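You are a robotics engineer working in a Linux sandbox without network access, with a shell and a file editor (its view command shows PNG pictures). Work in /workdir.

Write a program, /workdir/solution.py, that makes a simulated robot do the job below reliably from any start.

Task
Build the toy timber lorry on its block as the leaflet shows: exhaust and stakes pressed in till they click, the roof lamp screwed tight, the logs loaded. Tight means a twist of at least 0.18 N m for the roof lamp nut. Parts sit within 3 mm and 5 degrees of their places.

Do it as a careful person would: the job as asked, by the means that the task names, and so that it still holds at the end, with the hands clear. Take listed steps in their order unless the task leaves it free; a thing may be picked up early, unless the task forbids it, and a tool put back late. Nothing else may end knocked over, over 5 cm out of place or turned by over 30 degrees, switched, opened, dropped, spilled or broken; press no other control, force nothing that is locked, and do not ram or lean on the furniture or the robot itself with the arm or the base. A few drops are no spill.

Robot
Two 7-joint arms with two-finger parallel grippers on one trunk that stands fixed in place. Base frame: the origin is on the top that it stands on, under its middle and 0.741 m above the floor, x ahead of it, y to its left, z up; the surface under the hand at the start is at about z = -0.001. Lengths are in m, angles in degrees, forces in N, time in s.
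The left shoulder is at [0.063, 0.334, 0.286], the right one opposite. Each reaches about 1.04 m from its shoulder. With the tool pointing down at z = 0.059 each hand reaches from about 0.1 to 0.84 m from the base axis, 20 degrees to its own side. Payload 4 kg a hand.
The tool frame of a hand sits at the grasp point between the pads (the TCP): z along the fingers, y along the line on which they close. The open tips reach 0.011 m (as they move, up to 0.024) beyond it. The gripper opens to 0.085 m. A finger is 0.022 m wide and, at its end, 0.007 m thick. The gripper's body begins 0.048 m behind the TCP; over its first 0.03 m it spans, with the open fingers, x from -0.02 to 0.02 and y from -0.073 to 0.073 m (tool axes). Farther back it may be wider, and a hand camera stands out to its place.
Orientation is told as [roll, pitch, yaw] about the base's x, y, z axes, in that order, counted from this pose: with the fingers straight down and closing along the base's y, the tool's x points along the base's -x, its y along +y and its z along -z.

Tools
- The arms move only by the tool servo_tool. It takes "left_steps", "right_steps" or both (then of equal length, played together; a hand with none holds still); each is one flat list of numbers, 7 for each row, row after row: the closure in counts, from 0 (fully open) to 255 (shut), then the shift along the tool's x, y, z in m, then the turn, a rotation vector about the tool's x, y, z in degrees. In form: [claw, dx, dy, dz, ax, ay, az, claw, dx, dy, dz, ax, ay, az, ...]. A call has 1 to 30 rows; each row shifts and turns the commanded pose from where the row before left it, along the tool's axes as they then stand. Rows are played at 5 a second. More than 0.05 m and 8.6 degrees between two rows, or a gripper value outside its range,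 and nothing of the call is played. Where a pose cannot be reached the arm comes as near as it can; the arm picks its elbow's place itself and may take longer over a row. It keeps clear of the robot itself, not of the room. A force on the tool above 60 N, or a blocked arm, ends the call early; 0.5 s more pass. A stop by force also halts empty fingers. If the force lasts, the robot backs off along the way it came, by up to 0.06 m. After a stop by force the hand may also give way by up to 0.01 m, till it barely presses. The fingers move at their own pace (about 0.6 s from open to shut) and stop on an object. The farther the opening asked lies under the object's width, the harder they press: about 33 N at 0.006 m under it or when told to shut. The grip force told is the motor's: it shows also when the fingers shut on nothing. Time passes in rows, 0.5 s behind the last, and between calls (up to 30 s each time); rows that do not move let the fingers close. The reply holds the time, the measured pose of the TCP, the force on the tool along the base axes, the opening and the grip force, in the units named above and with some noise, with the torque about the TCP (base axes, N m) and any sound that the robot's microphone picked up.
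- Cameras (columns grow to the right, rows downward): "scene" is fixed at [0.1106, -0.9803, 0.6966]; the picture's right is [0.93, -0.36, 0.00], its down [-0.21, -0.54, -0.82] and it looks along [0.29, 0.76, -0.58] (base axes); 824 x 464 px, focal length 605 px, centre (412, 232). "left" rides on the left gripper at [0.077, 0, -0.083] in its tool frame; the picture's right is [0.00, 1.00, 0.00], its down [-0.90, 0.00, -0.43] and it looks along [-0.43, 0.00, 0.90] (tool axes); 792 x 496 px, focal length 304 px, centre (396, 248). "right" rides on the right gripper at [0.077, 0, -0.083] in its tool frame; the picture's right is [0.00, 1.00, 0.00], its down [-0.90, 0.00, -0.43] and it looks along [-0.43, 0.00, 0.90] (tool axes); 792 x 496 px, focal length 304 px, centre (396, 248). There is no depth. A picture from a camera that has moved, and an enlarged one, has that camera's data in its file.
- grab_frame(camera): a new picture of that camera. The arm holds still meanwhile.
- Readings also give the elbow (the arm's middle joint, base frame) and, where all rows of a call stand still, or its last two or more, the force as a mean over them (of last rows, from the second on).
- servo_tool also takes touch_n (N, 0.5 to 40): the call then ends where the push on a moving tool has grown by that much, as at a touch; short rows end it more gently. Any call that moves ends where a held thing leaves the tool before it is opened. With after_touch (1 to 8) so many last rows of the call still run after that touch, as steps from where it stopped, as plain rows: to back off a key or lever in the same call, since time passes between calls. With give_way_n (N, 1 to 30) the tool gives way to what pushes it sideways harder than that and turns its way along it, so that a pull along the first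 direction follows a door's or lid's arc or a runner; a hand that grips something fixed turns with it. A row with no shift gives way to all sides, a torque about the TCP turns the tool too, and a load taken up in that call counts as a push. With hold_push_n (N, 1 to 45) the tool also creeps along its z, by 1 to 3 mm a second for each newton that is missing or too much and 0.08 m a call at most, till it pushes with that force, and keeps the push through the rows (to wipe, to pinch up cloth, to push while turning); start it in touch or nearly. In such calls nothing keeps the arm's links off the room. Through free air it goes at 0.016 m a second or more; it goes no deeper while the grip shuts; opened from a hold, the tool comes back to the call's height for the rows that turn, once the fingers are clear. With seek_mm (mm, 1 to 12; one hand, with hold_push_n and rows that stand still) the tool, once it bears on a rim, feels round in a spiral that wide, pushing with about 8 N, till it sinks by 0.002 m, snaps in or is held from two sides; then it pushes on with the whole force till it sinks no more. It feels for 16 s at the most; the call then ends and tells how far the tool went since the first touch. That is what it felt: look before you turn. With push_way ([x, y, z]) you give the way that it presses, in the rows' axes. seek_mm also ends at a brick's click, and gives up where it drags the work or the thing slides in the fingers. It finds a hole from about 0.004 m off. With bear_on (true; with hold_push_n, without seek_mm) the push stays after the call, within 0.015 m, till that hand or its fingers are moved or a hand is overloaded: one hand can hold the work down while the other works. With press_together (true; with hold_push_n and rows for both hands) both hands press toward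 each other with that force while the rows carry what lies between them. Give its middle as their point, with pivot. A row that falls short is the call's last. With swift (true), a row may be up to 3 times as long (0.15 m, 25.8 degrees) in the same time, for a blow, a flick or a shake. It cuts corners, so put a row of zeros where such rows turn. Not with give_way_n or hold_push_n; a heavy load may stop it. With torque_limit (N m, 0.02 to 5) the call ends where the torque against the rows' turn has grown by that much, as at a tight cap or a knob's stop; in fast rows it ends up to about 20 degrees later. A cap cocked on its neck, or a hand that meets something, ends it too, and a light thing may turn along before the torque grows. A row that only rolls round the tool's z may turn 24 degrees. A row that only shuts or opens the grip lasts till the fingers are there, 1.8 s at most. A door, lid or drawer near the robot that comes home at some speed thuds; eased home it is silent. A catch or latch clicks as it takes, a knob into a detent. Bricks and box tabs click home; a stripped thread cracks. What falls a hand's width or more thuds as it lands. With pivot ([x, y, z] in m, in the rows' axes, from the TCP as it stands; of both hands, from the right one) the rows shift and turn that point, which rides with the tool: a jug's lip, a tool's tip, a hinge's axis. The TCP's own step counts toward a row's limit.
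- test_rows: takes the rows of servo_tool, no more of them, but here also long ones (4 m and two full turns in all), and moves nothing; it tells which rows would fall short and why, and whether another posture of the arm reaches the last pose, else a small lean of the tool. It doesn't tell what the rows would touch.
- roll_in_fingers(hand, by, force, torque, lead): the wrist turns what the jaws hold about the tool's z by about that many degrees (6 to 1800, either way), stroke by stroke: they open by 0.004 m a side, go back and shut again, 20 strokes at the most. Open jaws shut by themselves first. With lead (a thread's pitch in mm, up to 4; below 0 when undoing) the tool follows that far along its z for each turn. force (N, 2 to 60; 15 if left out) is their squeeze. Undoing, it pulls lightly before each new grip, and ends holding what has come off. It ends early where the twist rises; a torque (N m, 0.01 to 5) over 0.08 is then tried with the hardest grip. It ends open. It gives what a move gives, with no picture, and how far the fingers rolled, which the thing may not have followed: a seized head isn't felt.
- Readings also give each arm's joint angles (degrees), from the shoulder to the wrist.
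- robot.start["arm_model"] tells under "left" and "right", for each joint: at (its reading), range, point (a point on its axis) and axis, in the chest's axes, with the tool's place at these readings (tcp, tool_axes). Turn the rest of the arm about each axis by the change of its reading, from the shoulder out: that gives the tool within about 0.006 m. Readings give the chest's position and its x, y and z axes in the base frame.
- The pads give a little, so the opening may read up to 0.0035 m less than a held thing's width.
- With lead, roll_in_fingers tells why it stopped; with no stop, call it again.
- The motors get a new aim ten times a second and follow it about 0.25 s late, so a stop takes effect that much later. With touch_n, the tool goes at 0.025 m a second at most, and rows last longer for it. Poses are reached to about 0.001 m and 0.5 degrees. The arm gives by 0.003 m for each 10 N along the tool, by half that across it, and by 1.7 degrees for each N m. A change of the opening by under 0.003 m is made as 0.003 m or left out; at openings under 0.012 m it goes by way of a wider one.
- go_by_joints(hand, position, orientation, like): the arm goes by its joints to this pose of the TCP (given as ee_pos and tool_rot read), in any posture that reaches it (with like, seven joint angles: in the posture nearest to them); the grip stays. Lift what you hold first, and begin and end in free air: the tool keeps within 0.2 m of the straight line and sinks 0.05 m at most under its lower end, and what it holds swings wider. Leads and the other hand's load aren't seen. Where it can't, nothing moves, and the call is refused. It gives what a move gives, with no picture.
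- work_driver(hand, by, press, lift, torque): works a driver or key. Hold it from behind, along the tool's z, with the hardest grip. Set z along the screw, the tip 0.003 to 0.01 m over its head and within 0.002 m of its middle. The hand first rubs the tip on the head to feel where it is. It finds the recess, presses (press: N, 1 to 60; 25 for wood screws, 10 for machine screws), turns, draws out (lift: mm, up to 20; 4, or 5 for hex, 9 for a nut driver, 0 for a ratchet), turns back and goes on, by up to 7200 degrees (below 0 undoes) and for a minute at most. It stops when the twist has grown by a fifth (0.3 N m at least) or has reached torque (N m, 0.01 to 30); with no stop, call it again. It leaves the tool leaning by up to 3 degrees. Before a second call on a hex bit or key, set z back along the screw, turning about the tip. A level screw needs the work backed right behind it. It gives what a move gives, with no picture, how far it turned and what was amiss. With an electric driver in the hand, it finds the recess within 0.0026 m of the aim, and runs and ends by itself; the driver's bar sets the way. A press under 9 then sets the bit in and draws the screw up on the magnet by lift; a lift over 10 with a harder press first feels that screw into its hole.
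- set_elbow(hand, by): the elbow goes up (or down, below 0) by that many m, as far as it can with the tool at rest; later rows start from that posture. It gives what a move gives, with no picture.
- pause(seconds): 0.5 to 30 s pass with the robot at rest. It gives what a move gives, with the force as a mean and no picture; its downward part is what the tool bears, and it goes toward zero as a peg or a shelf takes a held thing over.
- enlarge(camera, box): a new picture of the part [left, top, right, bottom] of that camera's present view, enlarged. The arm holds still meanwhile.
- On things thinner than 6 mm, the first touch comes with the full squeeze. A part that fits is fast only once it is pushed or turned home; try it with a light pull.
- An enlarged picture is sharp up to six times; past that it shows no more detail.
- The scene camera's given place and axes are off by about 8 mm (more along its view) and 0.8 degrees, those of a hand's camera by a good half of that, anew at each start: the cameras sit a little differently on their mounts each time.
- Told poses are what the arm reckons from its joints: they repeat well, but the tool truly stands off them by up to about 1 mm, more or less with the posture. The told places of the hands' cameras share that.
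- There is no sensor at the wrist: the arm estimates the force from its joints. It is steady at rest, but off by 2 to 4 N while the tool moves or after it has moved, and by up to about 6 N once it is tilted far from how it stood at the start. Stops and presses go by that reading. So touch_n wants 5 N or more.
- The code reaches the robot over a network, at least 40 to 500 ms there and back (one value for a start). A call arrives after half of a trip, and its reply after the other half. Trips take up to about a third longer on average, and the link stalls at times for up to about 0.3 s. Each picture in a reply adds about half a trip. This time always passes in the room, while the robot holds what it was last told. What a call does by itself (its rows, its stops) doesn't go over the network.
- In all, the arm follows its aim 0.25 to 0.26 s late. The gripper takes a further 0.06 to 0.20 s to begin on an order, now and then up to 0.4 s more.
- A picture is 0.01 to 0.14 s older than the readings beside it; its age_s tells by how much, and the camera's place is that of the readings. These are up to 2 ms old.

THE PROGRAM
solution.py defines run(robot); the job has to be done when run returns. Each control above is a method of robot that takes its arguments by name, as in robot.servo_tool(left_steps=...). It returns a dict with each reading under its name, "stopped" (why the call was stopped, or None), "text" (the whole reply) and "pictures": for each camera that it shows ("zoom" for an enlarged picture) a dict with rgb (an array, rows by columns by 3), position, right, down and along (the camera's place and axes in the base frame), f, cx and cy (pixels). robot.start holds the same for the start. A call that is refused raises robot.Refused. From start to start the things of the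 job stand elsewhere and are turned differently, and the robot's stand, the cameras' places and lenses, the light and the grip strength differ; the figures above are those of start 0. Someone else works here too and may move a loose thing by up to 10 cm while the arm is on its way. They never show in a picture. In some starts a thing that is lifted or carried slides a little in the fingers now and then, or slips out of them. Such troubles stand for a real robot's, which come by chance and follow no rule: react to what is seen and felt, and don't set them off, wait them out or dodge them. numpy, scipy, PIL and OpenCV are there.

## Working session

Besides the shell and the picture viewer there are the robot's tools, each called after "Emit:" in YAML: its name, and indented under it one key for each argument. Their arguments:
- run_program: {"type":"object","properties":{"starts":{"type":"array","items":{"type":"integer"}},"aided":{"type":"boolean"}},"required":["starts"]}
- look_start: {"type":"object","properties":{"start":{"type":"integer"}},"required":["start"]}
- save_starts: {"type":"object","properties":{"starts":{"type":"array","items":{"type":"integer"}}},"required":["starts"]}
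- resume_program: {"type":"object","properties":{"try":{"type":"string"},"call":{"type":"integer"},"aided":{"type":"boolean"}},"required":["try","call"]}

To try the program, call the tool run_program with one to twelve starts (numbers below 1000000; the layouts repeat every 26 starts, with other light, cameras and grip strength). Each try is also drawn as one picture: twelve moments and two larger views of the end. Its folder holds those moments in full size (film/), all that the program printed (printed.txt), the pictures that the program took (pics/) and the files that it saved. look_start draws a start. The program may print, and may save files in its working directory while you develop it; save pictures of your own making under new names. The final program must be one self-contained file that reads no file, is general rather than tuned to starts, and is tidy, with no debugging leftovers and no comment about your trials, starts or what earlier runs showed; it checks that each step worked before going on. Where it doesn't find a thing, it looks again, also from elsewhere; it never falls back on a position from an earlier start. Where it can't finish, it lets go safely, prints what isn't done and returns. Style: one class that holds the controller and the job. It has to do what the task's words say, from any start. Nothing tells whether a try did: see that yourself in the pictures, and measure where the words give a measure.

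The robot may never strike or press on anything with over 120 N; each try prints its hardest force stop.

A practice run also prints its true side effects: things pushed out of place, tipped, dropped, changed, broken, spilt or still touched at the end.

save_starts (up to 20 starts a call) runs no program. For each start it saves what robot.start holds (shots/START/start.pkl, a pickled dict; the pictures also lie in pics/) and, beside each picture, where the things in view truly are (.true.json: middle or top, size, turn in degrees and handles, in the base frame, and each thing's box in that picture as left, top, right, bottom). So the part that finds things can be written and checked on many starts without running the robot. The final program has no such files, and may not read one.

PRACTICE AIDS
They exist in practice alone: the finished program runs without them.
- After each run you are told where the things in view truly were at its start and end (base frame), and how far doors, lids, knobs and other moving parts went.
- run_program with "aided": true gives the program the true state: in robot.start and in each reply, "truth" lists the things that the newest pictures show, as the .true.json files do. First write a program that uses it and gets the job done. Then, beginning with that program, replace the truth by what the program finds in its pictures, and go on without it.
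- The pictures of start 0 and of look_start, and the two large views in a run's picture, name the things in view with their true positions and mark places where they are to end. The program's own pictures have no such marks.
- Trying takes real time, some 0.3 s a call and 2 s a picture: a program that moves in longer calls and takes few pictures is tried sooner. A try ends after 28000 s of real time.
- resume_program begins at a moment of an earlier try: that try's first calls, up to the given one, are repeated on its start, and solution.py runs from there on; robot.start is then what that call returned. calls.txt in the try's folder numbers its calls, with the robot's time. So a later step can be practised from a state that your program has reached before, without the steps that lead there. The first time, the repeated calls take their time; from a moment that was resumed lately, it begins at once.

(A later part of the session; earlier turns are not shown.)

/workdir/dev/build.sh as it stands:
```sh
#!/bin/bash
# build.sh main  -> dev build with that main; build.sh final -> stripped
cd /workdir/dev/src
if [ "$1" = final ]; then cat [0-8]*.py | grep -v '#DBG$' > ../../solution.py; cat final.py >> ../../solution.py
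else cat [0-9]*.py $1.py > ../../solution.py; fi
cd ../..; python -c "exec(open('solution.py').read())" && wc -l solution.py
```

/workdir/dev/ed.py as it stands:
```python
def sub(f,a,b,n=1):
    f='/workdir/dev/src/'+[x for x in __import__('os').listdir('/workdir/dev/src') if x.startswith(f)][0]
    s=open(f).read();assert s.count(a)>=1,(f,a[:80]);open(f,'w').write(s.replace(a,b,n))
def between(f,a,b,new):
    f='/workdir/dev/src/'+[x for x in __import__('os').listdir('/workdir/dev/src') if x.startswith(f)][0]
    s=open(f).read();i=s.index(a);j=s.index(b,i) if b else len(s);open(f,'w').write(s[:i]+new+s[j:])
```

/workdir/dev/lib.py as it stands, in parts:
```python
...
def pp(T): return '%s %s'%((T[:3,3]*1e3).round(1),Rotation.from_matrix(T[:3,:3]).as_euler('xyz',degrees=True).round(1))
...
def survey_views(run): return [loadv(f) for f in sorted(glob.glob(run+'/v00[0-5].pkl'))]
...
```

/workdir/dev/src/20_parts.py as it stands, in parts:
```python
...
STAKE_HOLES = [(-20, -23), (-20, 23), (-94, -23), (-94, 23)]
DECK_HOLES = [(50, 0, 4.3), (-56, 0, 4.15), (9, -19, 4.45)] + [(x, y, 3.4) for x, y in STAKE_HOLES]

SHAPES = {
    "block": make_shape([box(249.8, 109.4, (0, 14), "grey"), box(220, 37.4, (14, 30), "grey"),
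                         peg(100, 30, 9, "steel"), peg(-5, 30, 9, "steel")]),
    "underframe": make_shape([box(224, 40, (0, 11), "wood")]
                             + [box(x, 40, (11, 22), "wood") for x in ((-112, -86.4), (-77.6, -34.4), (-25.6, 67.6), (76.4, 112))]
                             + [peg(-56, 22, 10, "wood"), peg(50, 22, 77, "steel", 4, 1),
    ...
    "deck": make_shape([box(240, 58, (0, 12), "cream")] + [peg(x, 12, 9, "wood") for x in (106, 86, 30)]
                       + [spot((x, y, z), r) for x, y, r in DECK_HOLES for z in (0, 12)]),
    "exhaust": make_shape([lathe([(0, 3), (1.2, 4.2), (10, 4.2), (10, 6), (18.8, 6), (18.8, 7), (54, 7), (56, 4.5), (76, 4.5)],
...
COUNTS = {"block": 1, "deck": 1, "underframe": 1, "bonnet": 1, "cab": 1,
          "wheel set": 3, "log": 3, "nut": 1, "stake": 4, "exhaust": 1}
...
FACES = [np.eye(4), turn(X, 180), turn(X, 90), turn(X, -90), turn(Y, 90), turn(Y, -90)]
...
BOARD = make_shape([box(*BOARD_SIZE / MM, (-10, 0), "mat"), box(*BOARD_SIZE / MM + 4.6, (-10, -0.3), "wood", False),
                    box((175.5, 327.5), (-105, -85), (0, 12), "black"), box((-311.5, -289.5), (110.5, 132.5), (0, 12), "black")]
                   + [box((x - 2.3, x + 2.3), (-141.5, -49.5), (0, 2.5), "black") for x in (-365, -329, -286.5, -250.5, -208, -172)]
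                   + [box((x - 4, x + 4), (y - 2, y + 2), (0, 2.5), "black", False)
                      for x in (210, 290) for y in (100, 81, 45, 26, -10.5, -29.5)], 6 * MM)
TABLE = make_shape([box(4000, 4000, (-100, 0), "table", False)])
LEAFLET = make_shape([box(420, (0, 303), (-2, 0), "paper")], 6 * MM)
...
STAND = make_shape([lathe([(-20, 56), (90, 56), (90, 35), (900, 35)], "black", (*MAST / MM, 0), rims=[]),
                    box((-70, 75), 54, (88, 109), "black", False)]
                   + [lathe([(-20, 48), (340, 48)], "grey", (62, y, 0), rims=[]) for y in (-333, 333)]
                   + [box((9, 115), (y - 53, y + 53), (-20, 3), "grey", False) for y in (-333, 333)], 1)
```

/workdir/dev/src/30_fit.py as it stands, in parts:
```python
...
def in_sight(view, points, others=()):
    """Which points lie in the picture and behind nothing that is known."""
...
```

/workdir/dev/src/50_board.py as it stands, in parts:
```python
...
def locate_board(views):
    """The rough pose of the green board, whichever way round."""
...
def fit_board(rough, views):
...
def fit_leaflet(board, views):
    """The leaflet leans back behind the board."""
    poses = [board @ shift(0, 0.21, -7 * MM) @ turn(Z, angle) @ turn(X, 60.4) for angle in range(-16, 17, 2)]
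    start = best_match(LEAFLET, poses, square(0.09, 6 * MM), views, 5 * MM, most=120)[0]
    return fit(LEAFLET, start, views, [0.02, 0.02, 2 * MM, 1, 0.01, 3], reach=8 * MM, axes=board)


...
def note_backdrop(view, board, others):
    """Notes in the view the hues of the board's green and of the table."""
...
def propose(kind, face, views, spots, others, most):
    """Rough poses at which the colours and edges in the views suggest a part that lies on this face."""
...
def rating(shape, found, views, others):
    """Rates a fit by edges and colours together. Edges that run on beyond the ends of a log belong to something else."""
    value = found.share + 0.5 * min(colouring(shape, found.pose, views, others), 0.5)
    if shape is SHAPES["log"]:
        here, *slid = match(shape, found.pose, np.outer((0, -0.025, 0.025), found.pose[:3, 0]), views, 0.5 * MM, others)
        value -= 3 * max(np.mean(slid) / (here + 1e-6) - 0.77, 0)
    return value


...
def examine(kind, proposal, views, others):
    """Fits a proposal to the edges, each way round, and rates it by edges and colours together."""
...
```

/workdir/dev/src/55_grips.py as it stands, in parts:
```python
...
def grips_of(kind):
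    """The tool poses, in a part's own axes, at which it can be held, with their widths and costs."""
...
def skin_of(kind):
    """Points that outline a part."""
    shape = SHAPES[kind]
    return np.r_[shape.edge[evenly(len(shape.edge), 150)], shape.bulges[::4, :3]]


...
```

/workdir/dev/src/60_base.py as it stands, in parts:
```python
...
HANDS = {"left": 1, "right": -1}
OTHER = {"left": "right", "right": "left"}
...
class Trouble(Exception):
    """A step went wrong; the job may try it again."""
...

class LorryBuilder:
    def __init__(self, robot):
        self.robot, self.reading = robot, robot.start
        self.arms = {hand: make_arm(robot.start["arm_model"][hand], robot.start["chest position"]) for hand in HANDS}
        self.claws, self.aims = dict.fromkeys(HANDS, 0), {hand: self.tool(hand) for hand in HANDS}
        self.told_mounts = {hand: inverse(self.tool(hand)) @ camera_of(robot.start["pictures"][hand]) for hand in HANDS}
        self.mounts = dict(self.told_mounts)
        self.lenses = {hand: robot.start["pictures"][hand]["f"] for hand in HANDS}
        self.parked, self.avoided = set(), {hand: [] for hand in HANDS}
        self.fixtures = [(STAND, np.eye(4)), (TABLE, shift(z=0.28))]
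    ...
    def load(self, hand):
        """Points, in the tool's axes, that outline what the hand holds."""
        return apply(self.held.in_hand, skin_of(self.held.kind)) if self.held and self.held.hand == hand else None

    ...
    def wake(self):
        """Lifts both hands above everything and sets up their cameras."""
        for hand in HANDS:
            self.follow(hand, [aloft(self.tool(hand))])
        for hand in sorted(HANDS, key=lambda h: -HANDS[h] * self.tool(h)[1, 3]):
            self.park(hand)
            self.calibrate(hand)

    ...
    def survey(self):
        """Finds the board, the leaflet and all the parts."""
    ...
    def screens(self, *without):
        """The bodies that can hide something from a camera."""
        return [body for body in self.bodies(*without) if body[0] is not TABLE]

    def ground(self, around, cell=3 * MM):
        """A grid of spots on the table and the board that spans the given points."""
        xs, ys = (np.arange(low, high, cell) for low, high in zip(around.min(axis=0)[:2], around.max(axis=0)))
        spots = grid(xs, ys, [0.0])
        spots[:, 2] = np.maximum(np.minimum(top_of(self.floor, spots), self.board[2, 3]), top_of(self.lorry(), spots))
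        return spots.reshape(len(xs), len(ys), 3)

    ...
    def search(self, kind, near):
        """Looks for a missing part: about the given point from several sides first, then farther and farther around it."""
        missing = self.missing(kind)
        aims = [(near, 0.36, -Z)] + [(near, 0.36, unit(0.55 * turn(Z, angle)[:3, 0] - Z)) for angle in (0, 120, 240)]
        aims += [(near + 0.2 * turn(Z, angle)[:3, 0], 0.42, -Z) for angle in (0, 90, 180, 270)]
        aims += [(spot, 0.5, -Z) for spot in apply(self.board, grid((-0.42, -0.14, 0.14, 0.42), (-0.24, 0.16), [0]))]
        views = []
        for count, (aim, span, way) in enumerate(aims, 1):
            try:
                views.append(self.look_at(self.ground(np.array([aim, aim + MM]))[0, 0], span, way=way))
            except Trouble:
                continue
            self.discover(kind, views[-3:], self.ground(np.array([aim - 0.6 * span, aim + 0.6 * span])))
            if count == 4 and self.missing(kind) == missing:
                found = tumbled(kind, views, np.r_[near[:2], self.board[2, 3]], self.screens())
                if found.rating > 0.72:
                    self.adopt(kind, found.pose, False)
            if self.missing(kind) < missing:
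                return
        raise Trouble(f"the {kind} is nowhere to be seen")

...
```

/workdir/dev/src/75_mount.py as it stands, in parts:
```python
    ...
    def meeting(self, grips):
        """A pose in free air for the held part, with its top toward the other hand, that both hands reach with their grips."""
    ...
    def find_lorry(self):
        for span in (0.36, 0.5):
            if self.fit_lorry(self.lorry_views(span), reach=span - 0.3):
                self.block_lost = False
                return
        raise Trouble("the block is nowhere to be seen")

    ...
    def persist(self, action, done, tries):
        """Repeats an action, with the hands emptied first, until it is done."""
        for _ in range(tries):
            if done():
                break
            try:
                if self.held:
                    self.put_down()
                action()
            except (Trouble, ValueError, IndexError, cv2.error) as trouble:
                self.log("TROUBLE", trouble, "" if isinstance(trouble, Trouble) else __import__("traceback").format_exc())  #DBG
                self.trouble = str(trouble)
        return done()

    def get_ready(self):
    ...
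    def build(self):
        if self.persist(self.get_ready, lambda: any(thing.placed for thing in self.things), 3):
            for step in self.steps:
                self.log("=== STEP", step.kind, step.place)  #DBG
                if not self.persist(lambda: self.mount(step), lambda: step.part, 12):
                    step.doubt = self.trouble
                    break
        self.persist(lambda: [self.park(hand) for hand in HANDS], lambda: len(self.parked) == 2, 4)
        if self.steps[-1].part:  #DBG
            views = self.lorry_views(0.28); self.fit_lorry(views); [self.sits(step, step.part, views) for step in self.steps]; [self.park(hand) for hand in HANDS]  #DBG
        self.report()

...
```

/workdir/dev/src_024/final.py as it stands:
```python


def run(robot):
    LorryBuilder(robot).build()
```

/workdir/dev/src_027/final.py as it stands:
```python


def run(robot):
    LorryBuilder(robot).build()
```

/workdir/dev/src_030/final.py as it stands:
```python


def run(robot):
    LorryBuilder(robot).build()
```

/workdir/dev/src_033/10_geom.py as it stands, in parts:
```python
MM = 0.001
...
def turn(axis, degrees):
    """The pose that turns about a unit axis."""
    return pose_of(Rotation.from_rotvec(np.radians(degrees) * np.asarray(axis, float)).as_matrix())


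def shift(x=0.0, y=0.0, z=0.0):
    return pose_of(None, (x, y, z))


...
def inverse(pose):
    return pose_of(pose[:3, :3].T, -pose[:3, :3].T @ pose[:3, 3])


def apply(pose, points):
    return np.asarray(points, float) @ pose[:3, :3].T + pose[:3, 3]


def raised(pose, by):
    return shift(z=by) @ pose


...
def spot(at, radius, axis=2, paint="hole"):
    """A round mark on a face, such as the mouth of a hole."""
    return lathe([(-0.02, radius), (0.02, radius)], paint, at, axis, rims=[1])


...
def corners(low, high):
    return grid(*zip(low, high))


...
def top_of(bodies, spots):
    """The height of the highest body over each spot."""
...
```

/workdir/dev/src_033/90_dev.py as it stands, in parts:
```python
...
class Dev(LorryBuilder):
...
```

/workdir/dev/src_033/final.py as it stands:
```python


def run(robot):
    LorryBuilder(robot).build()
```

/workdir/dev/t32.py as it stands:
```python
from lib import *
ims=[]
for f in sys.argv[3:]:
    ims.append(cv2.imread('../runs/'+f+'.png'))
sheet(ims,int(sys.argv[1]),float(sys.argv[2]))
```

Emit:
run_program:
  starts: [107]

```text
start 107: the program ran to its end; ended at 578 s after 240 calls; force stops 0; side effects: none; picture: runs/040_start107/film.png
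truly, at the start (base frame, m): building block middle [0.355, 0.157, 0.024], turned -101.0 degrees; lorry underframe middle [0.473, 0.135, 0.054], turned -101.0 degrees; lorry wheel set middle [0.402, 0.336, 0.027], turned 97.0 degrees; lorry wheel set middle [0.443, 0.447, 0.027], turned 178.0 degrees; lorry wheel set middle [0.624, 0.415, 0.017], turned -37.0 degrees; lorry deck middle [0.25, 0.178, 0.015], turned -101.0 degrees; lorry bonnet middle [0.231, 0.413, 0.014], turned -2.0 degrees; lorry cab middle [0.537, 0.506, 0.031], turned -28.0 degrees; toy log middle [0.466, -0.105, 0.012], turned 78.0 degrees; toy log middle [0.348, -0.036, 0.012], turned -119.0 degrees; toy log middle [0.159, -0.16, 0.012], turned -72.0 degrees; roof lamp nut middle [0.321, 0.478, 0.016], turned -135.0 degrees; yellow log stake middle [0.241, -0.009, 0.031], turned -101.0 degrees; yellow log stake middle [0.233, -0.052, 0.031], turned -101.0 degrees; yellow log stake middle [0.225, -0.096, 0.031], turned -101.0 degrees; yellow log stake middle [0.217, -0.139, 0.031], turned -101.0 degrees
truly, at the end (base frame, m): building block middle [0.355, 0.157, 0.024], turned -101.0 degrees; lorry underframe middle [0.355, 0.158, 0.084], turned -101.0 degrees; lorry wheel set middle [0.369, 0.229, 0.049], turned 79.0 degrees; lorry wheel set middle [0.348, 0.128, 0.049], turned -101.0 degrees; lorry wheel set middle [0.339, 0.077, 0.049], turned -101.0 degrees; lorry deck middle [0.355, 0.158, 0.067], turned -101.0 degrees; lorry bonnet middle [0.231, 0.413, 0.014], turned -2.0 degrees; lorry cab middle [0.537, 0.506, 0.031], turned -28.0 degrees; toy log middle [0.466, -0.105, 0.012], turned 78.0 degrees; toy log middle [0.348, -0.036, 0.012], turned -119.0 degrees; toy log middle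 [0.159, -0.16, 0.012], turned -72.0 degrees; roof lamp nut middle [0.321, 0.478, 0.016], turned -135.0 degrees; yellow log stake middle [0.241, -0.009, 0.031], turned -101.0 degrees; yellow log stake middle [0.233, -0.052, 0.031], turned -101.0 degrees; yellow log stake middle [0.225, -0.096, 0.031], turned -101.0 degrees; yellow log stake middle [0.217, -0.139, 0.031], turned -101.0 degrees
The lorry is built and loaded.
```

```bash
cd /workdir/dev; grep -n "DROPPED\|TROUBLE" ../runs/040_start107/log.txt; cat > src/e9.py <<'E'

def run(robot):
    start=dict(robot.start);start.update(robot.pause(seconds=0.5))
    start['pictures']={c:robot.grab_frame(camera=c)['pictures'][c] for c in ('scene','left','right')}
    robot.start=start
    b=Dev(robot)
    b.steps=b.steps[:5]
    try:
        for k in ('block','underframe','wheel set'): COUNTS[k]=0
        b.wake();b.survey()
        block=shift(0.355,0.157,b.board[2,3])@turn(Z,79)
        def add(kind,pose):
            t=SimpleNamespace(kind=kind,shape=SHAPES[kind],pose=pose,placed=True,clear=True,tries=0,misses=0);b.things.append(t);COUNTS[kind]+=1;return t
        add('block',block)
        for st in b.steps[:4]: st.part=add(st.kind,block@shift(*st.place))
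        b.find_lorry()
        b.build()
    except Exception:
        import traceback;print(traceback.format_exc())
E
./build.sh e9
```

```text
2264 solution.py
```

Emit:
resume_program:
  try: "034_start107"
  call: 641

```text
start 107: the program ran to its end; ended at 2197 s after 252 calls; force stops 0; side effects: none; picture: runs/041_start107/film.png
truly, at the start (base frame, m): building block middle [0.355, 0.157, 0.024], turned -101.0 degrees; lorry underframe middle [0.473, 0.135, 0.054], turned -101.0 degrees; lorry wheel set middle [0.402, 0.336, 0.027], turned 97.0 degrees; lorry wheel set middle [0.443, 0.447, 0.027], turned 178.0 degrees; lorry wheel set middle [0.624, 0.415, 0.017], turned -37.0 degrees; lorry deck middle [0.25, 0.178, 0.015], turned -101.0 degrees; lorry bonnet middle [0.231, 0.413, 0.014], turned -2.0 degrees; lorry cab middle [0.537, 0.506, 0.031], turned -28.0 degrees; toy log middle [0.466, -0.105, 0.012], turned 78.0 degrees; toy log middle [0.348, -0.036, 0.012], turned -119.0 degrees; toy log middle [0.159, -0.16, 0.012], turned -72.0 degrees; roof lamp nut middle [0.321, 0.478, 0.016], turned -135.0 degrees; yellow log stake middle [0.241, -0.009, 0.031], turned -101.0 degrees; yellow log stake middle [0.233, -0.052, 0.031], turned -101.0 degrees; yellow log stake middle [0.225, -0.096, 0.031], turned -101.0 degrees; yellow log stake middle [0.217, -0.139, 0.031], turned -101.0 degrees
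truly, at the end (base frame, m): building block middle [0.355, 0.157, 0.024], turned -101.0 degrees; lorry underframe middle [0.355, 0.157, 0.084], turned -101.0 degrees; lorry wheel set middle [0.369, 0.228, 0.049], turned 80.0 degrees; lorry wheel set middle [0.349, 0.128, 0.049], turned 79.0 degrees; lorry wheel set middle [0.339, 0.076, 0.049], turned -101.0 degrees; lorry deck middle [0.327, -0.215, 0.013], turned -11.0 degrees; lorry bonnet middle [0.231, 0.413, 0.014], turned -2.0 degrees; lorry cab middle [0.537, 0.506, 0.031], turned -28.0 degrees; toy log middle [0.466, -0.105, 0.012], turned 78.0 degrees; toy log middle [0.348, -0.036, 0.012], turned -119.0 degrees; toy log middle [0.159, -0.16, 0.012], turned -72.0 degrees; roof lamp nut middle [0.321, 0.478, 0.016], turned -135.0 degrees; yellow log stake middle [0.241, -0.009, 0.031], turned -101.0 degrees; yellow log stake middle [0.233, -0.052, 0.031], turned -101.0 degrees; yellow log stake middle [0.225, -0.096, 0.031], turned -101.0 degrees; yellow log stake middle [0.217, -0.139, 0.031], turned -101.0 degrees
Not done: deck (the deck lies where no hand can grip it)
```

```bash
cd /workdir; cp dev/final_034.py solution.py; grep -v "found\|board" runs/041_start107/log.txt | head -30 | cut -c1-230; grep "found deck" runs/041_start107/log.txt
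```

```text
[6 1507s c1] pads right [ 1.355  1.663 -6.109  0.161  0.131  0.195] 0.9831420386458646 0.9668813479282118
[10 1513s c1] pads left [-1.062  1.51   6.442 -0.061  0.614 -0.001] 0.8726974324643418 0.8854209488006667
[42 1625s c22] lorry (-0.2 1.2 0.4 | 0.1 0.1 0.1) 0.89
[42 1625s c22] === STEP underframe [0.   0.   0.03]
[42 1625s c22] === STEP wheel set [0.072 0.    0.045]
[42 1625s c22] === STEP wheel set [-0.03   0.     0.045]
[42 1625s c22] === STEP wheel set [-0.082  0.     0.045]
[42 1625s c22] === STEP deck [0.    0.    0.052]
[42 1625s c24] plan deck NONE
[46 1636s c24] refit deck (594.4 -105.3 168.5 | -180.0 -0.0 -9.3) share 0.07 new 0.10 rating 0.15 [(-103, 0), (-110, 0), (-118, 0), (-151, 0)] 
[50 1645s c24] refit deck (696.2 -130.3 158.0 | 180.0 0.0 168.1) share 0.06 new 0.06 rating 0.14 [(-111, 0), (-117, 0), (-144, 0), (-166, 0)] 
[53 1650s c25] refit deck (655.4 -63.5 -5.3 | -176.6 -7.4 -13.8) share -0.63 new 0.36 rating -0.45 [(-57, 0), (-111, 0), (-140, 0), (-158, 0)] 
[56 1655s c25] refit deck (637.3 -110.7 170.9 | -180.0 0.0 169.6) share 0.05 new 0.07 rating 0.11 [(-93, 0), (-95, 0), (-121, 0), (-134, 0)] 
[56 1655s c26] refit deck (629.5 -110.5 173.1 | 180.0 -0.0 -11.7) share 0.09 new 0.09 rating 0.14 [(-84, 0), (-91, 0), (-112, 0), (-126, 0)] 
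[62 1671s c31] refit deck (578.2 52.8 29.2 | 116.2 2.3 78.5) share 0.61 new 0.60 rating 0.72 [(33, 0), (30, 0), (4, 0), (-5, 0)] 
[65 1679s c32] refit deck (578.4 48.1 24.7 | -119.3 0.1 -100.7) share 0.65 new 0.75 rating 0.75 [(95, 0), (50, 0), (34, 0), (17, 0)] 
[65 1679s c32] TROUBLE the deck is not where it was 
[65 1679s c32] plan deck NONE
[68 1684s c32] refit deck (590.9 43.6 69.3 | -90.0 0.0 -99.4) share 0.24 new 0.27 rating 0.39 [(-78, 0)] 
[73 1698s c32] refit deck (584.5 45.2 16.7 | -119.3 0.1 -102.3) share -0.21 new 0.00 rating -0.21 [(0, 0)] 
[76 1705s c33] refit deck (610.7 77.0 88.9 | -90.0 0.0 -102.4) share 0.37 new 0.40 rating 0.56 [(-35, 0)] 
[80 1715s c33] refit deck (587.5 46.7 16.7 | -119.3 0.1 -102.3) share -0.21 new 0.00 rating -0.21 [(0, 0)] 
[80 1715s c33] refit deck (587.5 46.7 18.1 | -119.3 0.1 -102.3) share -0.16 new 0.00 rating -0.16 [(0, 0)] 
[87 1731s c36] refit deck (600.7 69.5 6.7 | -0.4 -10.0 -99.9) share 0.64 new 0.83 rating 0.66 [(35, 0), (35, 0), (-73, 0), (-92, 0)] 
[90 1738s c39] refit deck (590.9 43.6 -9.6 | 0.5 -0.4 -100.7) share 0.87 new 0.92 rating 1.12 [(47, 0), (47, 0), (46, 0), (46, 0)] 
[96 1758s c40] refit deck (595.0 54.4 -12.8 | -4.2 0.4 -100.4) share 0.71 new 0.97 rating 0.89 [(49, 0), (49, 0), (49, 0), (49, 0)] 
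[96 1758s c40] TROUBLE the deck is not where it was 
[96 1758s c42] plan deck NONE
[103 1781s c42] refit deck (593.8 58.6 -16.6 | 4.1 0.4 -100.7) share 0.57 new 0.98 rating 0.82 [(96, 0), (96, 0), (96, 0), (96, 0)] 
[107 1789s c43] refit deck (593.5 59.1 -14.4 | -171.0 1.2 -100.6) share -0.21 new 0.89 rating -0.07 [(128, 0), (128, 0), (126, 0), (126, 0)] 
[34 1580s c9] found deck (664.8 -69.0 -7.2 | -6.9 7.2 168.3) True 
[59 1660s c31] found deck (580.5 60.0 29.8 | -117.8 2.3 -101.0) False 
[83 1723s c35] found deck (595.8 69.5 -0.2 | 2.7 5.6 79.5) False 
[87 1731s c39] found deck (588.9 33.1 -0.6 | 2.7 -1.7 79.2) False 
[186 2043s c138] found deck (610.5 151.7 -7.4 | 3.0 -1.7 -100.8) False 
[190 2051s c140] found deck (614.9 175.1 -7.0 | -2.9 1.4 79.2) False 
[212 2098s c145] found deck (616.8 183.3 -6.3 | -6.1 4.7 78.8) False 
[216 2107s c148] found deck (623.8 220.1 -7.0 | -6.1 0.4 79.2) False 
```

```bash
cd /workdir/dev; python t32.py 3 0.55 041_start107/v000 041_start107/v001 041_start107/v002 041_start107/v003 041_start107/v004 041_start107/v005; head -30 t35.py; cat lib.py | head -40
```

```text
from lib import *
st=pickle.load(open('/workdir/shots/0/start.pkl','rb'))
arms={h:make_arm(st['arm_model'][h],st['chest position']) for h in HANDS}
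for run,n in (('021_start0',0),('021_start4',0)):
  for f in sorted(glob.glob(f'/workdir/runs/{run}/v*.pkl'))[::9]:
    d=pickle.load(open(f,'rb'));h=d['hand'];r=d['read']
    print(f[-8:],h,np.array(r[h+'_joint angles'])[:3],(elbow_and_wrist(arms[h],d['tool'])[0]-r[h+'_elbow'])*1e3)
import sys,pickle,glob,os,time
exec(''.join(open(f).read() for f in sorted(glob.glob('/workdir/dev/src/[0-8]*.py'))))
np.set_printoptions(precision=2,suppress=True,linewidth=190)
def loadv(f):
    f=f[:-4] if f[-4:] in('.pkl','.png') else f
    d=pickle.load(open(f+'.pkl','rb'));p=dict(d['pic']);p['rgb']=cv2.imread(f+'.png')[:,:,::-1]
    v=make_view(p,d['camera'],[(hand_model(round(d['width']/MM)),d['tool'])]);v.raw=p['rgb'];v.d=d;v.tool=d['tool'];v.name=f;return v
def overlay(v,bodies,others=(),im=None,col=(255,255,0),r=7):
    im=np.ascontiguousarray(v.raw[:,:,::-1]).copy() if im is None else im
    for sh,T in bodies:
        own,px,n,sc=edge_samples(v,sh,T,others,3000)
        for p in px: cv2.circle(im,tuple(int(round(a*8)) for a in p),r,col,-1,cv2.LINE_AA,3)
    return im
def sheet(ims,cols,sc,out='/workdir/dev/m.png'):
    h=max(i.shape[0] for i in ims);w=max(i.shape[1] for i in ims)
    ims=[cv2.copyMakeBorder(i,0,h-i.shape[0],0,w-i.shape[1],0) for i in ims]
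    ims=ims+[np.zeros_like(ims[0])]*(-len(ims)%cols)
    M=np.vstack([np.hstack(ims[i:i+cols]) for i in range(0,len(ims),cols)])
    cv2.imwrite(out,cv2.resize(M,None,fx=sc,fy=sc,interpolation=cv2.INTER_AREA))
def tri(*obs):
    A=np.zeros((3,3));b=np.zeros(3)
    for v,px in obs:
        d=unit(rays_through(v,px));P=np.eye(3)-np.outer(d,d);A+=P;b+=P@v.camera[:3,3]
    return np.linalg.solve(A,b)
def rtool(r,h):
    a=r[h+'_tool_rot'];return tool_pose(r[h+'_ee_pos'],a[2],a[1],a[0])
def pp(T): return '%s %s'%((T[:3,3]*1e3).round(1),Rotation.from_matrix(T[:3,:3]).as_euler('xyz',degrees=True).round(1))
import json
NAMES={'building block':'block','lorry underframe':'underframe','lorry wheel set':'wheel set','lorry deck':'deck','lorry bonnet':'bonnet','lorry cab':'cab','roof lamp nut':'nut','exhaust stack':'exhaust','yellow log stake':'stake','toy log':'log'}
def shot_truth(s):
    seen={}
    for f in sorted(glob.glob(f'/workdir/shots/{s}/pics/*.true.json')):
        for t in json.load(open(f))['things']: seen[(t['name'],tuple(t['centre']))]=t
    return list(seen.values())
def true_board(T):
    st=[t for t in T if 'stake' in t['name']];ex=[t for t in T if 'exhaust' in t['name']]
    if len(st)==4: R=turn(Z,st[0]['yaw']);return shift(*np.mean([t['centre'] for t in st],0))@R@shift(-.251,.095,-.027)
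    return shift(*ex[0]['centre'])@turn(Z,ex[0]['yaw'])@shift(.3,-.122,-.040)
def survey_views(run): return [loadv(f) for f in sorted(glob.glob(run+'/v00[0-5].pkl'))]
def run_truth(run,s):
```

View /workdir/dev/m.png

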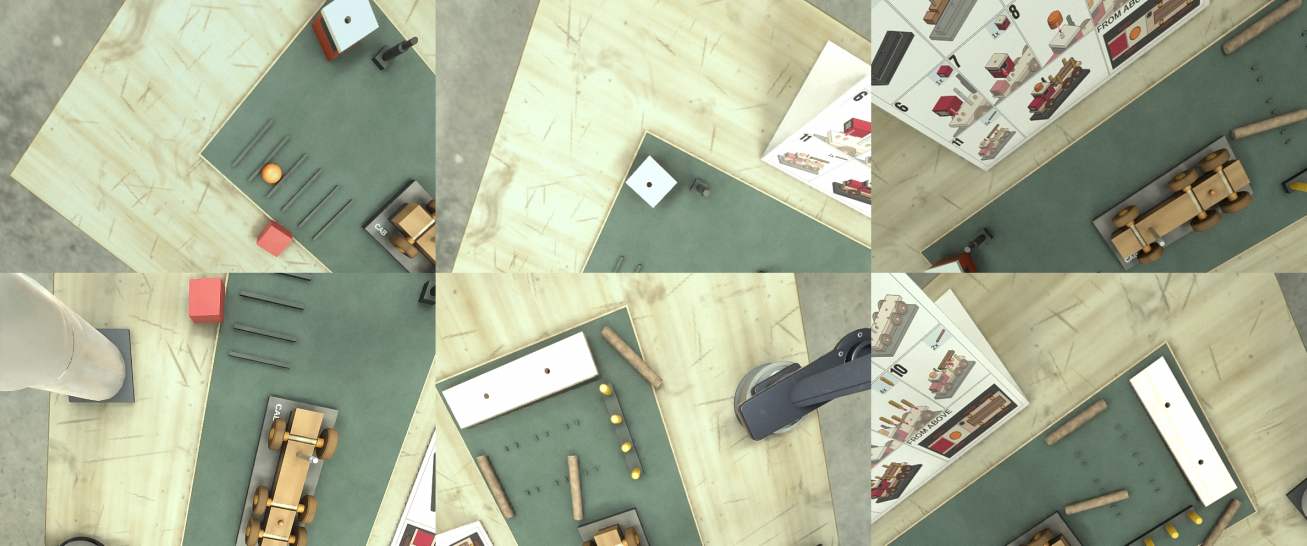

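```bash
cd /workdir/dev; cat > t55.py <<'E'
from lib import *
run='/workdir/runs/041_start107'
views=survey_views(run)
board=fit_board(locate_board(views),views).pose;leaf=fit_leaflet(board,views).pose
floor=[(BOARD,board),(TABLE,raised(board,-.01))];fx=[(STAND,np.eye(4)),(LEAFLET,leaf)]+floor
for v in views: note_backdrop(v,board,fx[:2])
b=LorryBuilder.__new__(LorryBuilder);b.things=[];b.held=None;b.floor=floor;b.fixtures=fx;b.board=board
spots=b.ground(apply(board,corners((-0.62,-0.42,0),(0.55,0.45,0))));oth=b.screens();sh=SHAPES['deck']
for face in (0,1):
  for p in propose('deck',FACES[face],views,spots,oth,12):
    one=examine('deck',p,views,oth)
    if one: print(face,'%.2f'%p[0],pp(one.pose),'share %.2f support %.0f rating %.2f'%(one.share,one.support,one.rating),'vis %.2f'%max(in_sight(v,apply(one.pose,skin_of('deck')),oth).mean() for v in views))
E
python t55.py
```

```text
0 1.06 [ 326.6 -218.1    9.3] [  9.7  -4.7 168.6] share 0.62 support 117 rating 0.87 vis 1.00
0 0.90 [ 322.7 -217.6    8.4] [ -9.9   2.7 -10.9] share 0.55 support 50 rating 0.80 vis 1.00
0 0.81 [ 351.7 -223.1    9.1] [-10.1   5.8 -11.7] share 0.53 support 34 rating 0.78 vis 1.00
0 0.32 [615.3 -60.2  -9.5] [  6.5  -1.6 -11. ] share 0.45 support -30 rating 0.59 vis 0.53
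0 0.31 [664.8 -69.   -7.2] [ -6.9   7.2 168.3] share 0.81 support 71 rating 1.06 vis 0.30
1 1.10 [ 327.7 -216.    22.1] [-170.3   -4.4  168.7] share 0.77 support 242 rating 1.02 vis 1.00
1 0.89 [ 303.9 -211.2   24.2] [169.7   4.5 -11.3] share 0.60 support 88 rating 0.85 vis 1.00
1 0.85 [ 345.7 -219.6   21.8] [169.7   5.7 -11.6] share 0.63 support 117 rating 0.88 vis 1.00
1 0.69 [ 268.3 -204.9   23.9] [-169.9   -0.2  169.8] share 0.49 support -6 rating 0.74 vis 1.00
1 0.66 [ 380.4 -226.8   18. ] [169.5   6.6 -11.9] share 0.53 support 28 rating 0.78 vis 1.00
1 0.50 [ 431.  -236.8   15.5] [-169.6   -3.8  168.7] share 0.49 support -8 rating 0.74 vis 1.00
1 0.33 [661.2 -70.9  13.8] [173.    9.  168.1] share 0.79 support 82 rating 1.04 vis 0.32
1 0.31 [617.7 -62.8   9.1] [173.3   1.6 169. ] share 0.57 support 40 rating 0.73 vis 0.58
```

```bash
cd /workdir/dev; cat > /tmp/e4.py <<'E'
from ed import *
sub('20','''DECK_HOLES = [(50, 0, 4.3), (-56, 0, 4.15), (9, -19, 4.45)] + [(x, y, 3.4) for x, y in STAKE_HOLES]
''','''THROUGH_HOLES = [(50, 0, 4.3), (-56, 0, 4.15)]
DECK_HOLES = THROUGH_HOLES + [(9, -19, 4.45)] + [(x, y, 3.4) for x, y in STAKE_HOLES]
''')
sub('20','''+ [spot((x, y, z), r) for x, y, r in DECK_HOLES for z in (0, 12)]),''','''+ [spot((x, y, 12), r) for x, y, r in DECK_HOLES] + [spot((x, y, 0), r) for x, y, r in THROUGH_HOLES]),''')
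sub('50','''    """Rates a fit by edges and colours together. Edges that run on beyond the ends of a log belong to something else."""
''','''    """Rates a fit by edges and colours together.

    What shows on the leaflet is only print, and edges that run on beyond the ends of a log belong to something else.
    """
    if np.isfinite(top_of([body for body in others if body[0] is LEAFLET], apply(found.pose, [shape.heart]))[0]):
        return 0.0
''')
E
PYTHONPATH=. python /tmp/e4.py; python t55.py; ./build.sh e9
```

```text
0 1.06 [ 326.5 -217.9   10. ] [ -9.7   5.  -11.4] share 0.60 support 97 rating 0.85 vis 1.00
0 0.90 [ 296.5 -211.9   12.9] [ -9.9   4.6 -11.3] share 0.51 support 14 rating 0.76 vis 1.00
0 0.81 [ 351.7 -223.1    9.1] [-10.1   5.8 -11.7] share 0.53 support 34 rating 0.78 vis 1.00
0 0.32 [615.3 -60.2  -9.5] [  6.5  -1.6 -11. ] share 0.45 support -30 rating 0.00 vis 0.48
0 0.31 [664.9 -69.   -7.2] [ -6.9   7.2 168.2] share 0.80 support 67 rating 0.00 vis 0.30
1 1.10 [ 327.7 -216.    22.1] [-170.3   -4.5  168.7] share 0.91 support 312 rating 1.16 vis 1.00
1 0.89 [ 313.4 -212.9   24. ] [-169.5   -5.6  168.5] share 0.73 support 172 rating 0.98 vis 1.00
1 0.85 [ 345.7 -219.6   21.8] [-169.7   -5.7  168.4] share 0.75 support 187 rating 1.00 vis 1.00
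1 0.69 [ 270.2 -205.1   24.5] [-170.    -1.2  169.5] share 0.58 support 64 rating 0.83 vis 1.00
1 0.66 [ 380.2 -226.8   18. ] [169.5   6.5 -11.9] share 0.64 support 99 rating 0.89 vis 1.00
1 0.50 [ 430.4 -237.4   12.1] [-169.8   -7.   168. ] share 0.56 support 39 rating 0.81 vis 1.00
1 0.48 [ 229.2 -196.6   29.6] [169.8   3.4 -10.9] share 0.51 support 5 rating 0.76 vis 1.00
1 0.33 [661.2 -70.9  13.9] [173.    8.9 168.1] share 0.87 support 96 rating 0.00 vis 0.33
1 0.31 [617.7 -62.8   9.1] [-173.3   -1.6  -11. ] share 0.62 support 61 rating 0.00 vis 0.55
2270 solution.py
```

Emit:
resume_program:
  try: "034_start107"
  call: 641

```text
start 107: the program ran to its end; ended at 1955 s after 175 calls; force stops 0; side effects: none; picture: runs/042_start107/film.png
truly, at the start (base frame, m): building block middle [0.355, 0.157, 0.024], turned -101.0 degrees; lorry underframe middle [0.473, 0.135, 0.054], turned -101.0 degrees; lorry wheel set middle [0.402, 0.336, 0.027], turned 97.0 degrees; lorry wheel set middle [0.443, 0.447, 0.027], turned 178.0 degrees; lorry wheel set middle [0.624, 0.415, 0.017], turned -37.0 degrees; lorry deck middle [0.25, 0.178, 0.015], turned -101.0 degrees; lorry bonnet middle [0.231, 0.413, 0.014], turned -2.0 degrees; lorry cab middle [0.537, 0.506, 0.031], turned -28.0 degrees; toy log middle [0.466, -0.105, 0.012], turned 78.0 degrees; toy log middle [0.348, -0.036, 0.012], turned -119.0 degrees; toy log middle [0.159, -0.16, 0.012], turned -72.0 degrees; roof lamp nut middle [0.321, 0.478, 0.016], turned -135.0 degrees; yellow log stake middle [0.241, -0.009, 0.031], turned -101.0 degrees; yellow log stake middle [0.233, -0.052, 0.031], turned -101.0 degrees; yellow log stake middle [0.225, -0.096, 0.031], turned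 -101.0 degrees; yellow log stake middle [0.217, -0.139, 0.031], turned -101.0 degrees
truly, at the end (base frame, m): building block middle [0.355, 0.157, 0.024], turned -101.0 degrees; lorry underframe middle [0.355, 0.158, 0.084], turned -101.0 degrees; lorry wheel set middle [0.369, 0.228, 0.049], turned 80.0 degrees; lorry wheel set middle [0.349, 0.129, 0.049], turned 79.0 degrees; lorry wheel set middle [0.339, 0.077, 0.049], turned -101.0 degrees; lorry deck middle [0.355, 0.158, 0.067], turned -101.0 degrees; lorry bonnet middle [0.231, 0.413, 0.014], turned -2.0 degrees; lorry cab middle [0.537, 0.506, 0.031], turned -28.0 degrees; toy log middle [0.466, -0.105, 0.012], turned 78.0 degrees; toy log middle [0.348, -0.036, 0.012], turned -119.0 degrees; toy log middle [0.159, -0.16, 0.012], turned -72.0 degrees; roof lamp nut middle [0.321, 0.478, 0.016], turned -135.0 degrees; yellow log stake middle [0.241, -0.009, 0.031], turned -101.0 degrees; yellow log stake middle [0.233, -0.052, 0.031], turned -101.0 degrees; yellow log stake middle [0.225, -0.096, 0.031], turned -101.0 degrees; yellow log stake middle [0.217, -0.139, 0.031], turned -101.0 degrees
The lorry is built and loaded.
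```

```bash
cd /workdir; cp dev/final_034.py solution.py; sed -n '/STEP deck/,$p' runs/042_start107/log.txt | head -50 | cut -c1-260
```

```text
[42 1636s c32] === STEP deck [0.    0.    0.052]
[42 1636s c32] plan deck NONE
[46 1644s c33] refit deck (327.3 -215.1 24.5 | -176.2 -3.5 169.1) share 0.98 new 0.98 rating 1.23 [(192, 0), (167, 0), (96, 0), (73, 0)] 
[49 1652s c33] refit deck (326.8 -214.9 24.1 | -178.8 -3.7 169.1) share 0.98 new 0.99 rating 1.23 [(368, 0)] 
[49 1652s c33] plan deck NONE
[49 1652s c33] plan deck NONE
[49 1652s c34] plan deck left 74.5 grip (27.0 0.0 -10.3 | 0.0 0.0 180.0) pick (301.1 -209.7 36.2 | 178.8 3.7 -10.9) put (462.4 92.7 34.1 | -180.0 0.0 79.0) 72
[56 1674s c34] refit deck (326.9 -215.5 23.2 | -179.4 -3.5 169.0) share 0.99 new 0.99 rating 1.24 [(164, 0)] 
[56 1674s c34] plan deck left 74.1 grip (27.0 0.0 -10.3 | 0.0 0.0 180.0) pick (301.1 -210.4 35.2 | 179.4 3.5 -11.0) put (462.4 92.7 34.1 | -180.0 0.0 79.0) 72
[60 1682s c35] refit deck (327.1 -215.3 23.0 | -179.5 -3.5 169.1) share 0.99 new 1.00 rating 1.24 [(270, 0)] 
[60 1682s c35] plan deck left 74.1 grip (27.0 0.0 -10.3 | 0.0 0.0 180.0) pick (301.2 -210.2 34.9 | 179.5 3.5 -10.9) put (462.4 92.7 34.1 | -180.0 0.0 79.0) 72
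[64 1691s c35] gripped deck width 58.1 of 58.0 off (-0.4 -0.2 0.2 | 0.2 0.2 0.1) 38.2
[67 1696s c35]   > servo_tool | stopped in row 4 (left hand): the held thing left the tool
[67 1696s c35] DROPPED deck [ 0.287 -0.182  0.098]
[73 1708s c40] found deck (325.0 -215.7 24.3 | 179.7 -4.0 170.7) False 
[76 1720s c41] refit deck (325.2 -215.7 23.7 | -179.6 -3.6 170.8) share 0.98 new 0.98 rating 1.23 [(180, 0), (95, 0), (91, 0), (65, 0)] 
[80 1728s c41] refit deck (325.2 -215.5 23.3 | 179.9 -3.6 170.8) share 0.89 new 0.94 rating 1.14 [(292, 0)] 
[80 1728s c41] TROUBLE the deck slipped out 
[80 1728s c41] plan deck NONE
[83 1733s c41] refit deck (325.2 -215.8 22.9 | 176.9 -3.6 170.8) share 0.99 new 0.99 rating 1.24 [(181, 0)] 
[86 1742s c42] refit deck (325.7 -215.6 23.6 | 179.4 -3.6 170.8) share 0.88 new 0.96 rating 1.13 [(289, 0)] 
[86 1742s c42] plan deck NONE
[86 1742s c42] plan deck NONE
[86 1742s c42] plan deck left 74.1 grip (27.0 0.0 -10.3 | 0.0 0.0 180.0) pick (299.7 -211.5 35.6 | -179.4 3.6 -9.2) put (462.4 92.7 34.1 | -180.0 0.0 79.0) 72
[90 1750s c43] refit deck (325.4 -215.3 22.9 | -179.6 -3.4 170.8) share 0.98 new 0.98 rating 1.23 [(163, 0)] 
[90 1750s c43] plan deck left 74.0 grip (27.0 0.0 -10.3 | 0.0 0.0 180.0) pick (299.4 -211.0 34.8 | 179.6 3.4 -9.2) put (462.4 92.7 34.1 | -180.0 0.0 79.0) 72
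[94 1756s c43] refit deck (325.3 -215.1 23.2 | -179.7 -3.4 170.8) share 0.99 new 1.00 rating 1.24 [(270, 0)] 
[94 1756s c43] plan deck left 74.0 grip (27.0 0.0 -10.3 | 0.0 0.0 180.0) pick (299.4 -210.8 35.1 | 179.7 3.4 -9.2) put (462.4 92.7 34.1 | -180.0 0.0 79.0) 72
[98 1765s c43] gripped deck width 58.1 of 58.0 off (-0.0 0.5 -0.8 | 0.2 0.1 0.1) 37.7
[104 1779s c43] in hand deck (0.4 -0.2 0.9 | -0.4 -0.2 -0.0) 0.91
[109 1796s c43] meet left (473.4 -89.1 194.2 | -90.3 30.3 179.8) (428.2 -123.5 167.6 | 89.4 30.3 -179.9) (-0.6 0.3 0.2 | -0.1 0.2 -0.2) [   8.1   59.8   -9.7  108.4 -101.    79.1  -69.9] [-13.8  62.5   2.4 115.3 -74.6  93.2 -61.1]
[110 1798s c43] passed right 0.0581 [-2.6, 0.3, -3.5] [2.4, 2.1, 0.5]
[114 1807s c44] put down at (467.5 119.2 2.8 | -0.0 -0.0 -101.0) tool (473.0 142.9 25.3 | 179.9 -0.2 79.2)
[120 1826s c44] in hand deck (4.5 0.9 1.8 | 0.1 1.8 -0.1) 0.97
[123 1834s c44]   > servo_tool | stopped in row 11 (right hand): TOUCH
[123 1834s c44]   down (0.4 -0.1 -1.7 | 0.1 -0.1 -0.1) [-2.3, 1.0, 1.1]
[126 1840s c45] plan deck right 2.0 grip (21.0 0.0 22.3 | 180.0 0.0 0.0) pick (463.6 99.0 26.9 | 179.9 -0.1 -100.9) put (357.9 177.6 77.8 | -179.9 0.1 79.1) 65
[131 1851s c45] refit deck (467.6 118.5 3.9 | 0.0 0.0 -100.8) share 0.91 new 0.90 rating 1.16 [(203, 0), (147, 0), (121, 0), (27, 0)] 
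[131 1851s c45] plan deck right 2.2 grip (21.0 0.0 22.3 | 180.0 0.0 0.0) pick (463.7 97.9 26.2 | -180.0 0.0 -100.8) put (357.9 177.6 77.8 | -179.9 0.1 79.1) 65
[135 1858s c46] refit deck (467.6 119.1 4.3 | 0.0 -0.0 -100.8) share 0.94 new 0.99 rating 1.19 [(410, 0)] 
[135 1858s c46] plan deck right 2.1 grip (21.0 0.0 22.3 | 180.0 0.0 0.0) pick (463.6 98.5 26.6 | -180.0 -0.0 -100.8) put (357.9 177.6 77.8 | -179.9 0.1 79.1) 65
[139 1868s c46] gripped deck width 58.1 of 58.0 off (-0.5 0.3 0.2 | 0.1 -0.1 -0.0) 37.5
[144 1879s c46] in hand deck (-0.2 -0.1 0.0 | -0.1 0.2 0.1) 0.95
[144 1879s c46] lorry (0.4 -0.0 0.4 | -0.2 -0.0 -0.1) 0.85
[144 1879s c46] host underframe (-0.0 0.1 30.0 | -0.0 -0.0 -0.0)
[148 1885s c46] in hand deck (0.0 -0.0 -0.0 | -0.0 0.0 0.0) 0.96
[148 1885s c46] lorry (0.0 -0.2 0.1 | -0.1 -0.0 -0.0) 0.85
[148 1885s c46] host underframe (-0.0 0.0 30.0 | 0.0 0.0 -0.0)
[152 1901s c46]   > servo_tool | stopped in row 21 (right hand): TOUCH
[152 1901s c46]   down (0.3 0.1 -0.4 | -0.3 0.1 0.2) [-0.8, 1.3, 0.1]
```

```bash
cd /workdir/dev; cat > /tmp/e5.py <<'E'
from ed import *
sub('60','''class LorryBuilder:
''','''class Unseen(Trouble):
    """A search of the whole table was in vain."""


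class LorryBuilder:
    """The controller of both arms, and the job."""

''')
sub('60','raise Trouble(f"the {kind} is nowhere to be seen")','raise Unseen(f"the {kind} is nowhere to be seen")')
sub('75','''        """Repeats an action, with the hands emptied first, until it is done."""
        for _ in range(tries):
            if done():
                break
''','''        """Repeats an action, with the hands emptied first, until it is done; a vain search uses up four tries."""
        while tries > 0 and not done():
            tries -= 1
''')
sub('75','''                self.trouble = str(trouble)
''','''                self.trouble = str(trouble)
                tries -= 3 * isinstance(trouble, Unseen)
''')
sub('75','lambda: step.part, 12)','lambda: step.part, 14)')
E
PYTHONPATH=. python /tmp/e5.py; cat > t56.py <<'E'
from lib import *
st=pickle.load(open('/workdir/shots/0/start.pkl','rb'))
for run in ('042_start107','033_start73','029_start59','028_start33'):
    views=survey_views('/workdir/runs/'+run)
    if not views: continue
    board=fit_board(locate_board(views),views).pose;leaf=fit_leaflet(board,views).pose
    b=LorryBuilder(SimpleNamespace(start=st));b.log=lambda*a:0
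    b.floor=[(BOARD,board),(TABLE,raised(board,-.01))];b.fixtures=[(STAND,np.eye(4)),(LEAFLET,leaf)]+b.floor;b.board=board
    b.things=[SimpleNamespace(kind=k,shape=SHAPES[k],pose=board@shift(0,-.01,z)) for k,z in (('block',0),('underframe',.03))]
    out=[]
    for giver in HANDS:
        for x in (27,-60,100):
            for flip in (0,180):
                for tilt in (0,30,-45):
                    taken=shift(x*MM,0,6*MM)@turn(Y,tilt)@turn(Z,flip)@shift(z=-.0163)
                    b.held=SimpleNamespace(kind='deck',hand=giver,in_hand=inverse(taken))
                    grip=min((g for g in grips_of('deck').poses if g[2,2]<-.99 and abs(g[0,3]-taken[0,3])>.05),key=lambda g:abs(g[0,3]))
                    t=time.time()
                    try: P=b.meeting({giver:taken,OTHER[giver]:grip});out.append('%d>%d:%.2f'%(x,grip[0,3]*1e3,P[2,3]))
                    except Trouble: out.append('FAIL %s %d %d %d'%(giver,x,flip,tilt))
    print(run,pp(board),' '.join(out),'%.1fs'%(time.time()-t))
E
python t56.py
```

```text
042_start107 [384.2 230.6   3. ] [  -0.   -0. -101.] 27>-25:0.18 27>-60:0.18 27>-25:0.18 27>-25:0.18 27>-60:0.18 27>-25:0.18 -60>11:0.18 -60>11:0.18 -60>11:0.18 -60>11:0.18 -60>11:0.18 -60>11:0.18 100>11:0.18 100>11:0.24 100>11:0.18 100>11:0.18 100>11:0.18 100>11:0.18 27>-25:0.18 27>-60:0.18 27>-25:0.18 27>-25:0.18 27>-60:0.18 27>-25:0.18 -60>11:0.18 -60>11:0.18 -60>11:0.18 -60>11:0.18 -60>11:0.18 -60>11:0.18 100>11:0.18 100>11:0.18 100>11:0.18 100>11:0.18 100>11:0.18 100>11:0.18 0.0s
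033_start73 [ 367.4 -129.4    1.9] [  0.   -0.  -78.4] 27>-25:0.18 27>-60:0.18 27>-25:0.18 27>-25:0.18 27>-60:0.18 27>-25:0.18 -60>11:0.18 -60>11:0.18 -60>11:0.18 -60>11:0.18 -60>11:0.18 -60>11:0.18 100>11:0.18 100>11:0.18 100>11:0.18 100>11:0.18 100>11:0.18 100>11:0.18 27>-25:0.18 27>-60:0.18 27>-25:0.18 27>-25:0.18 27>-60:0.18 27>-25:0.18 -60>11:0.18 -60>11:0.18 -60>11:0.18 -60>11:0.18 -60>11:0.18 -60>11:0.18 100>11:0.18 100>11:0.24 100>11:0.18 100>11:0.18 100>11:0.18 100>11:0.18 0.0s
```

```bash
cd /workdir/dev; ./build.sh main
```

```text
2264 solution.py
```

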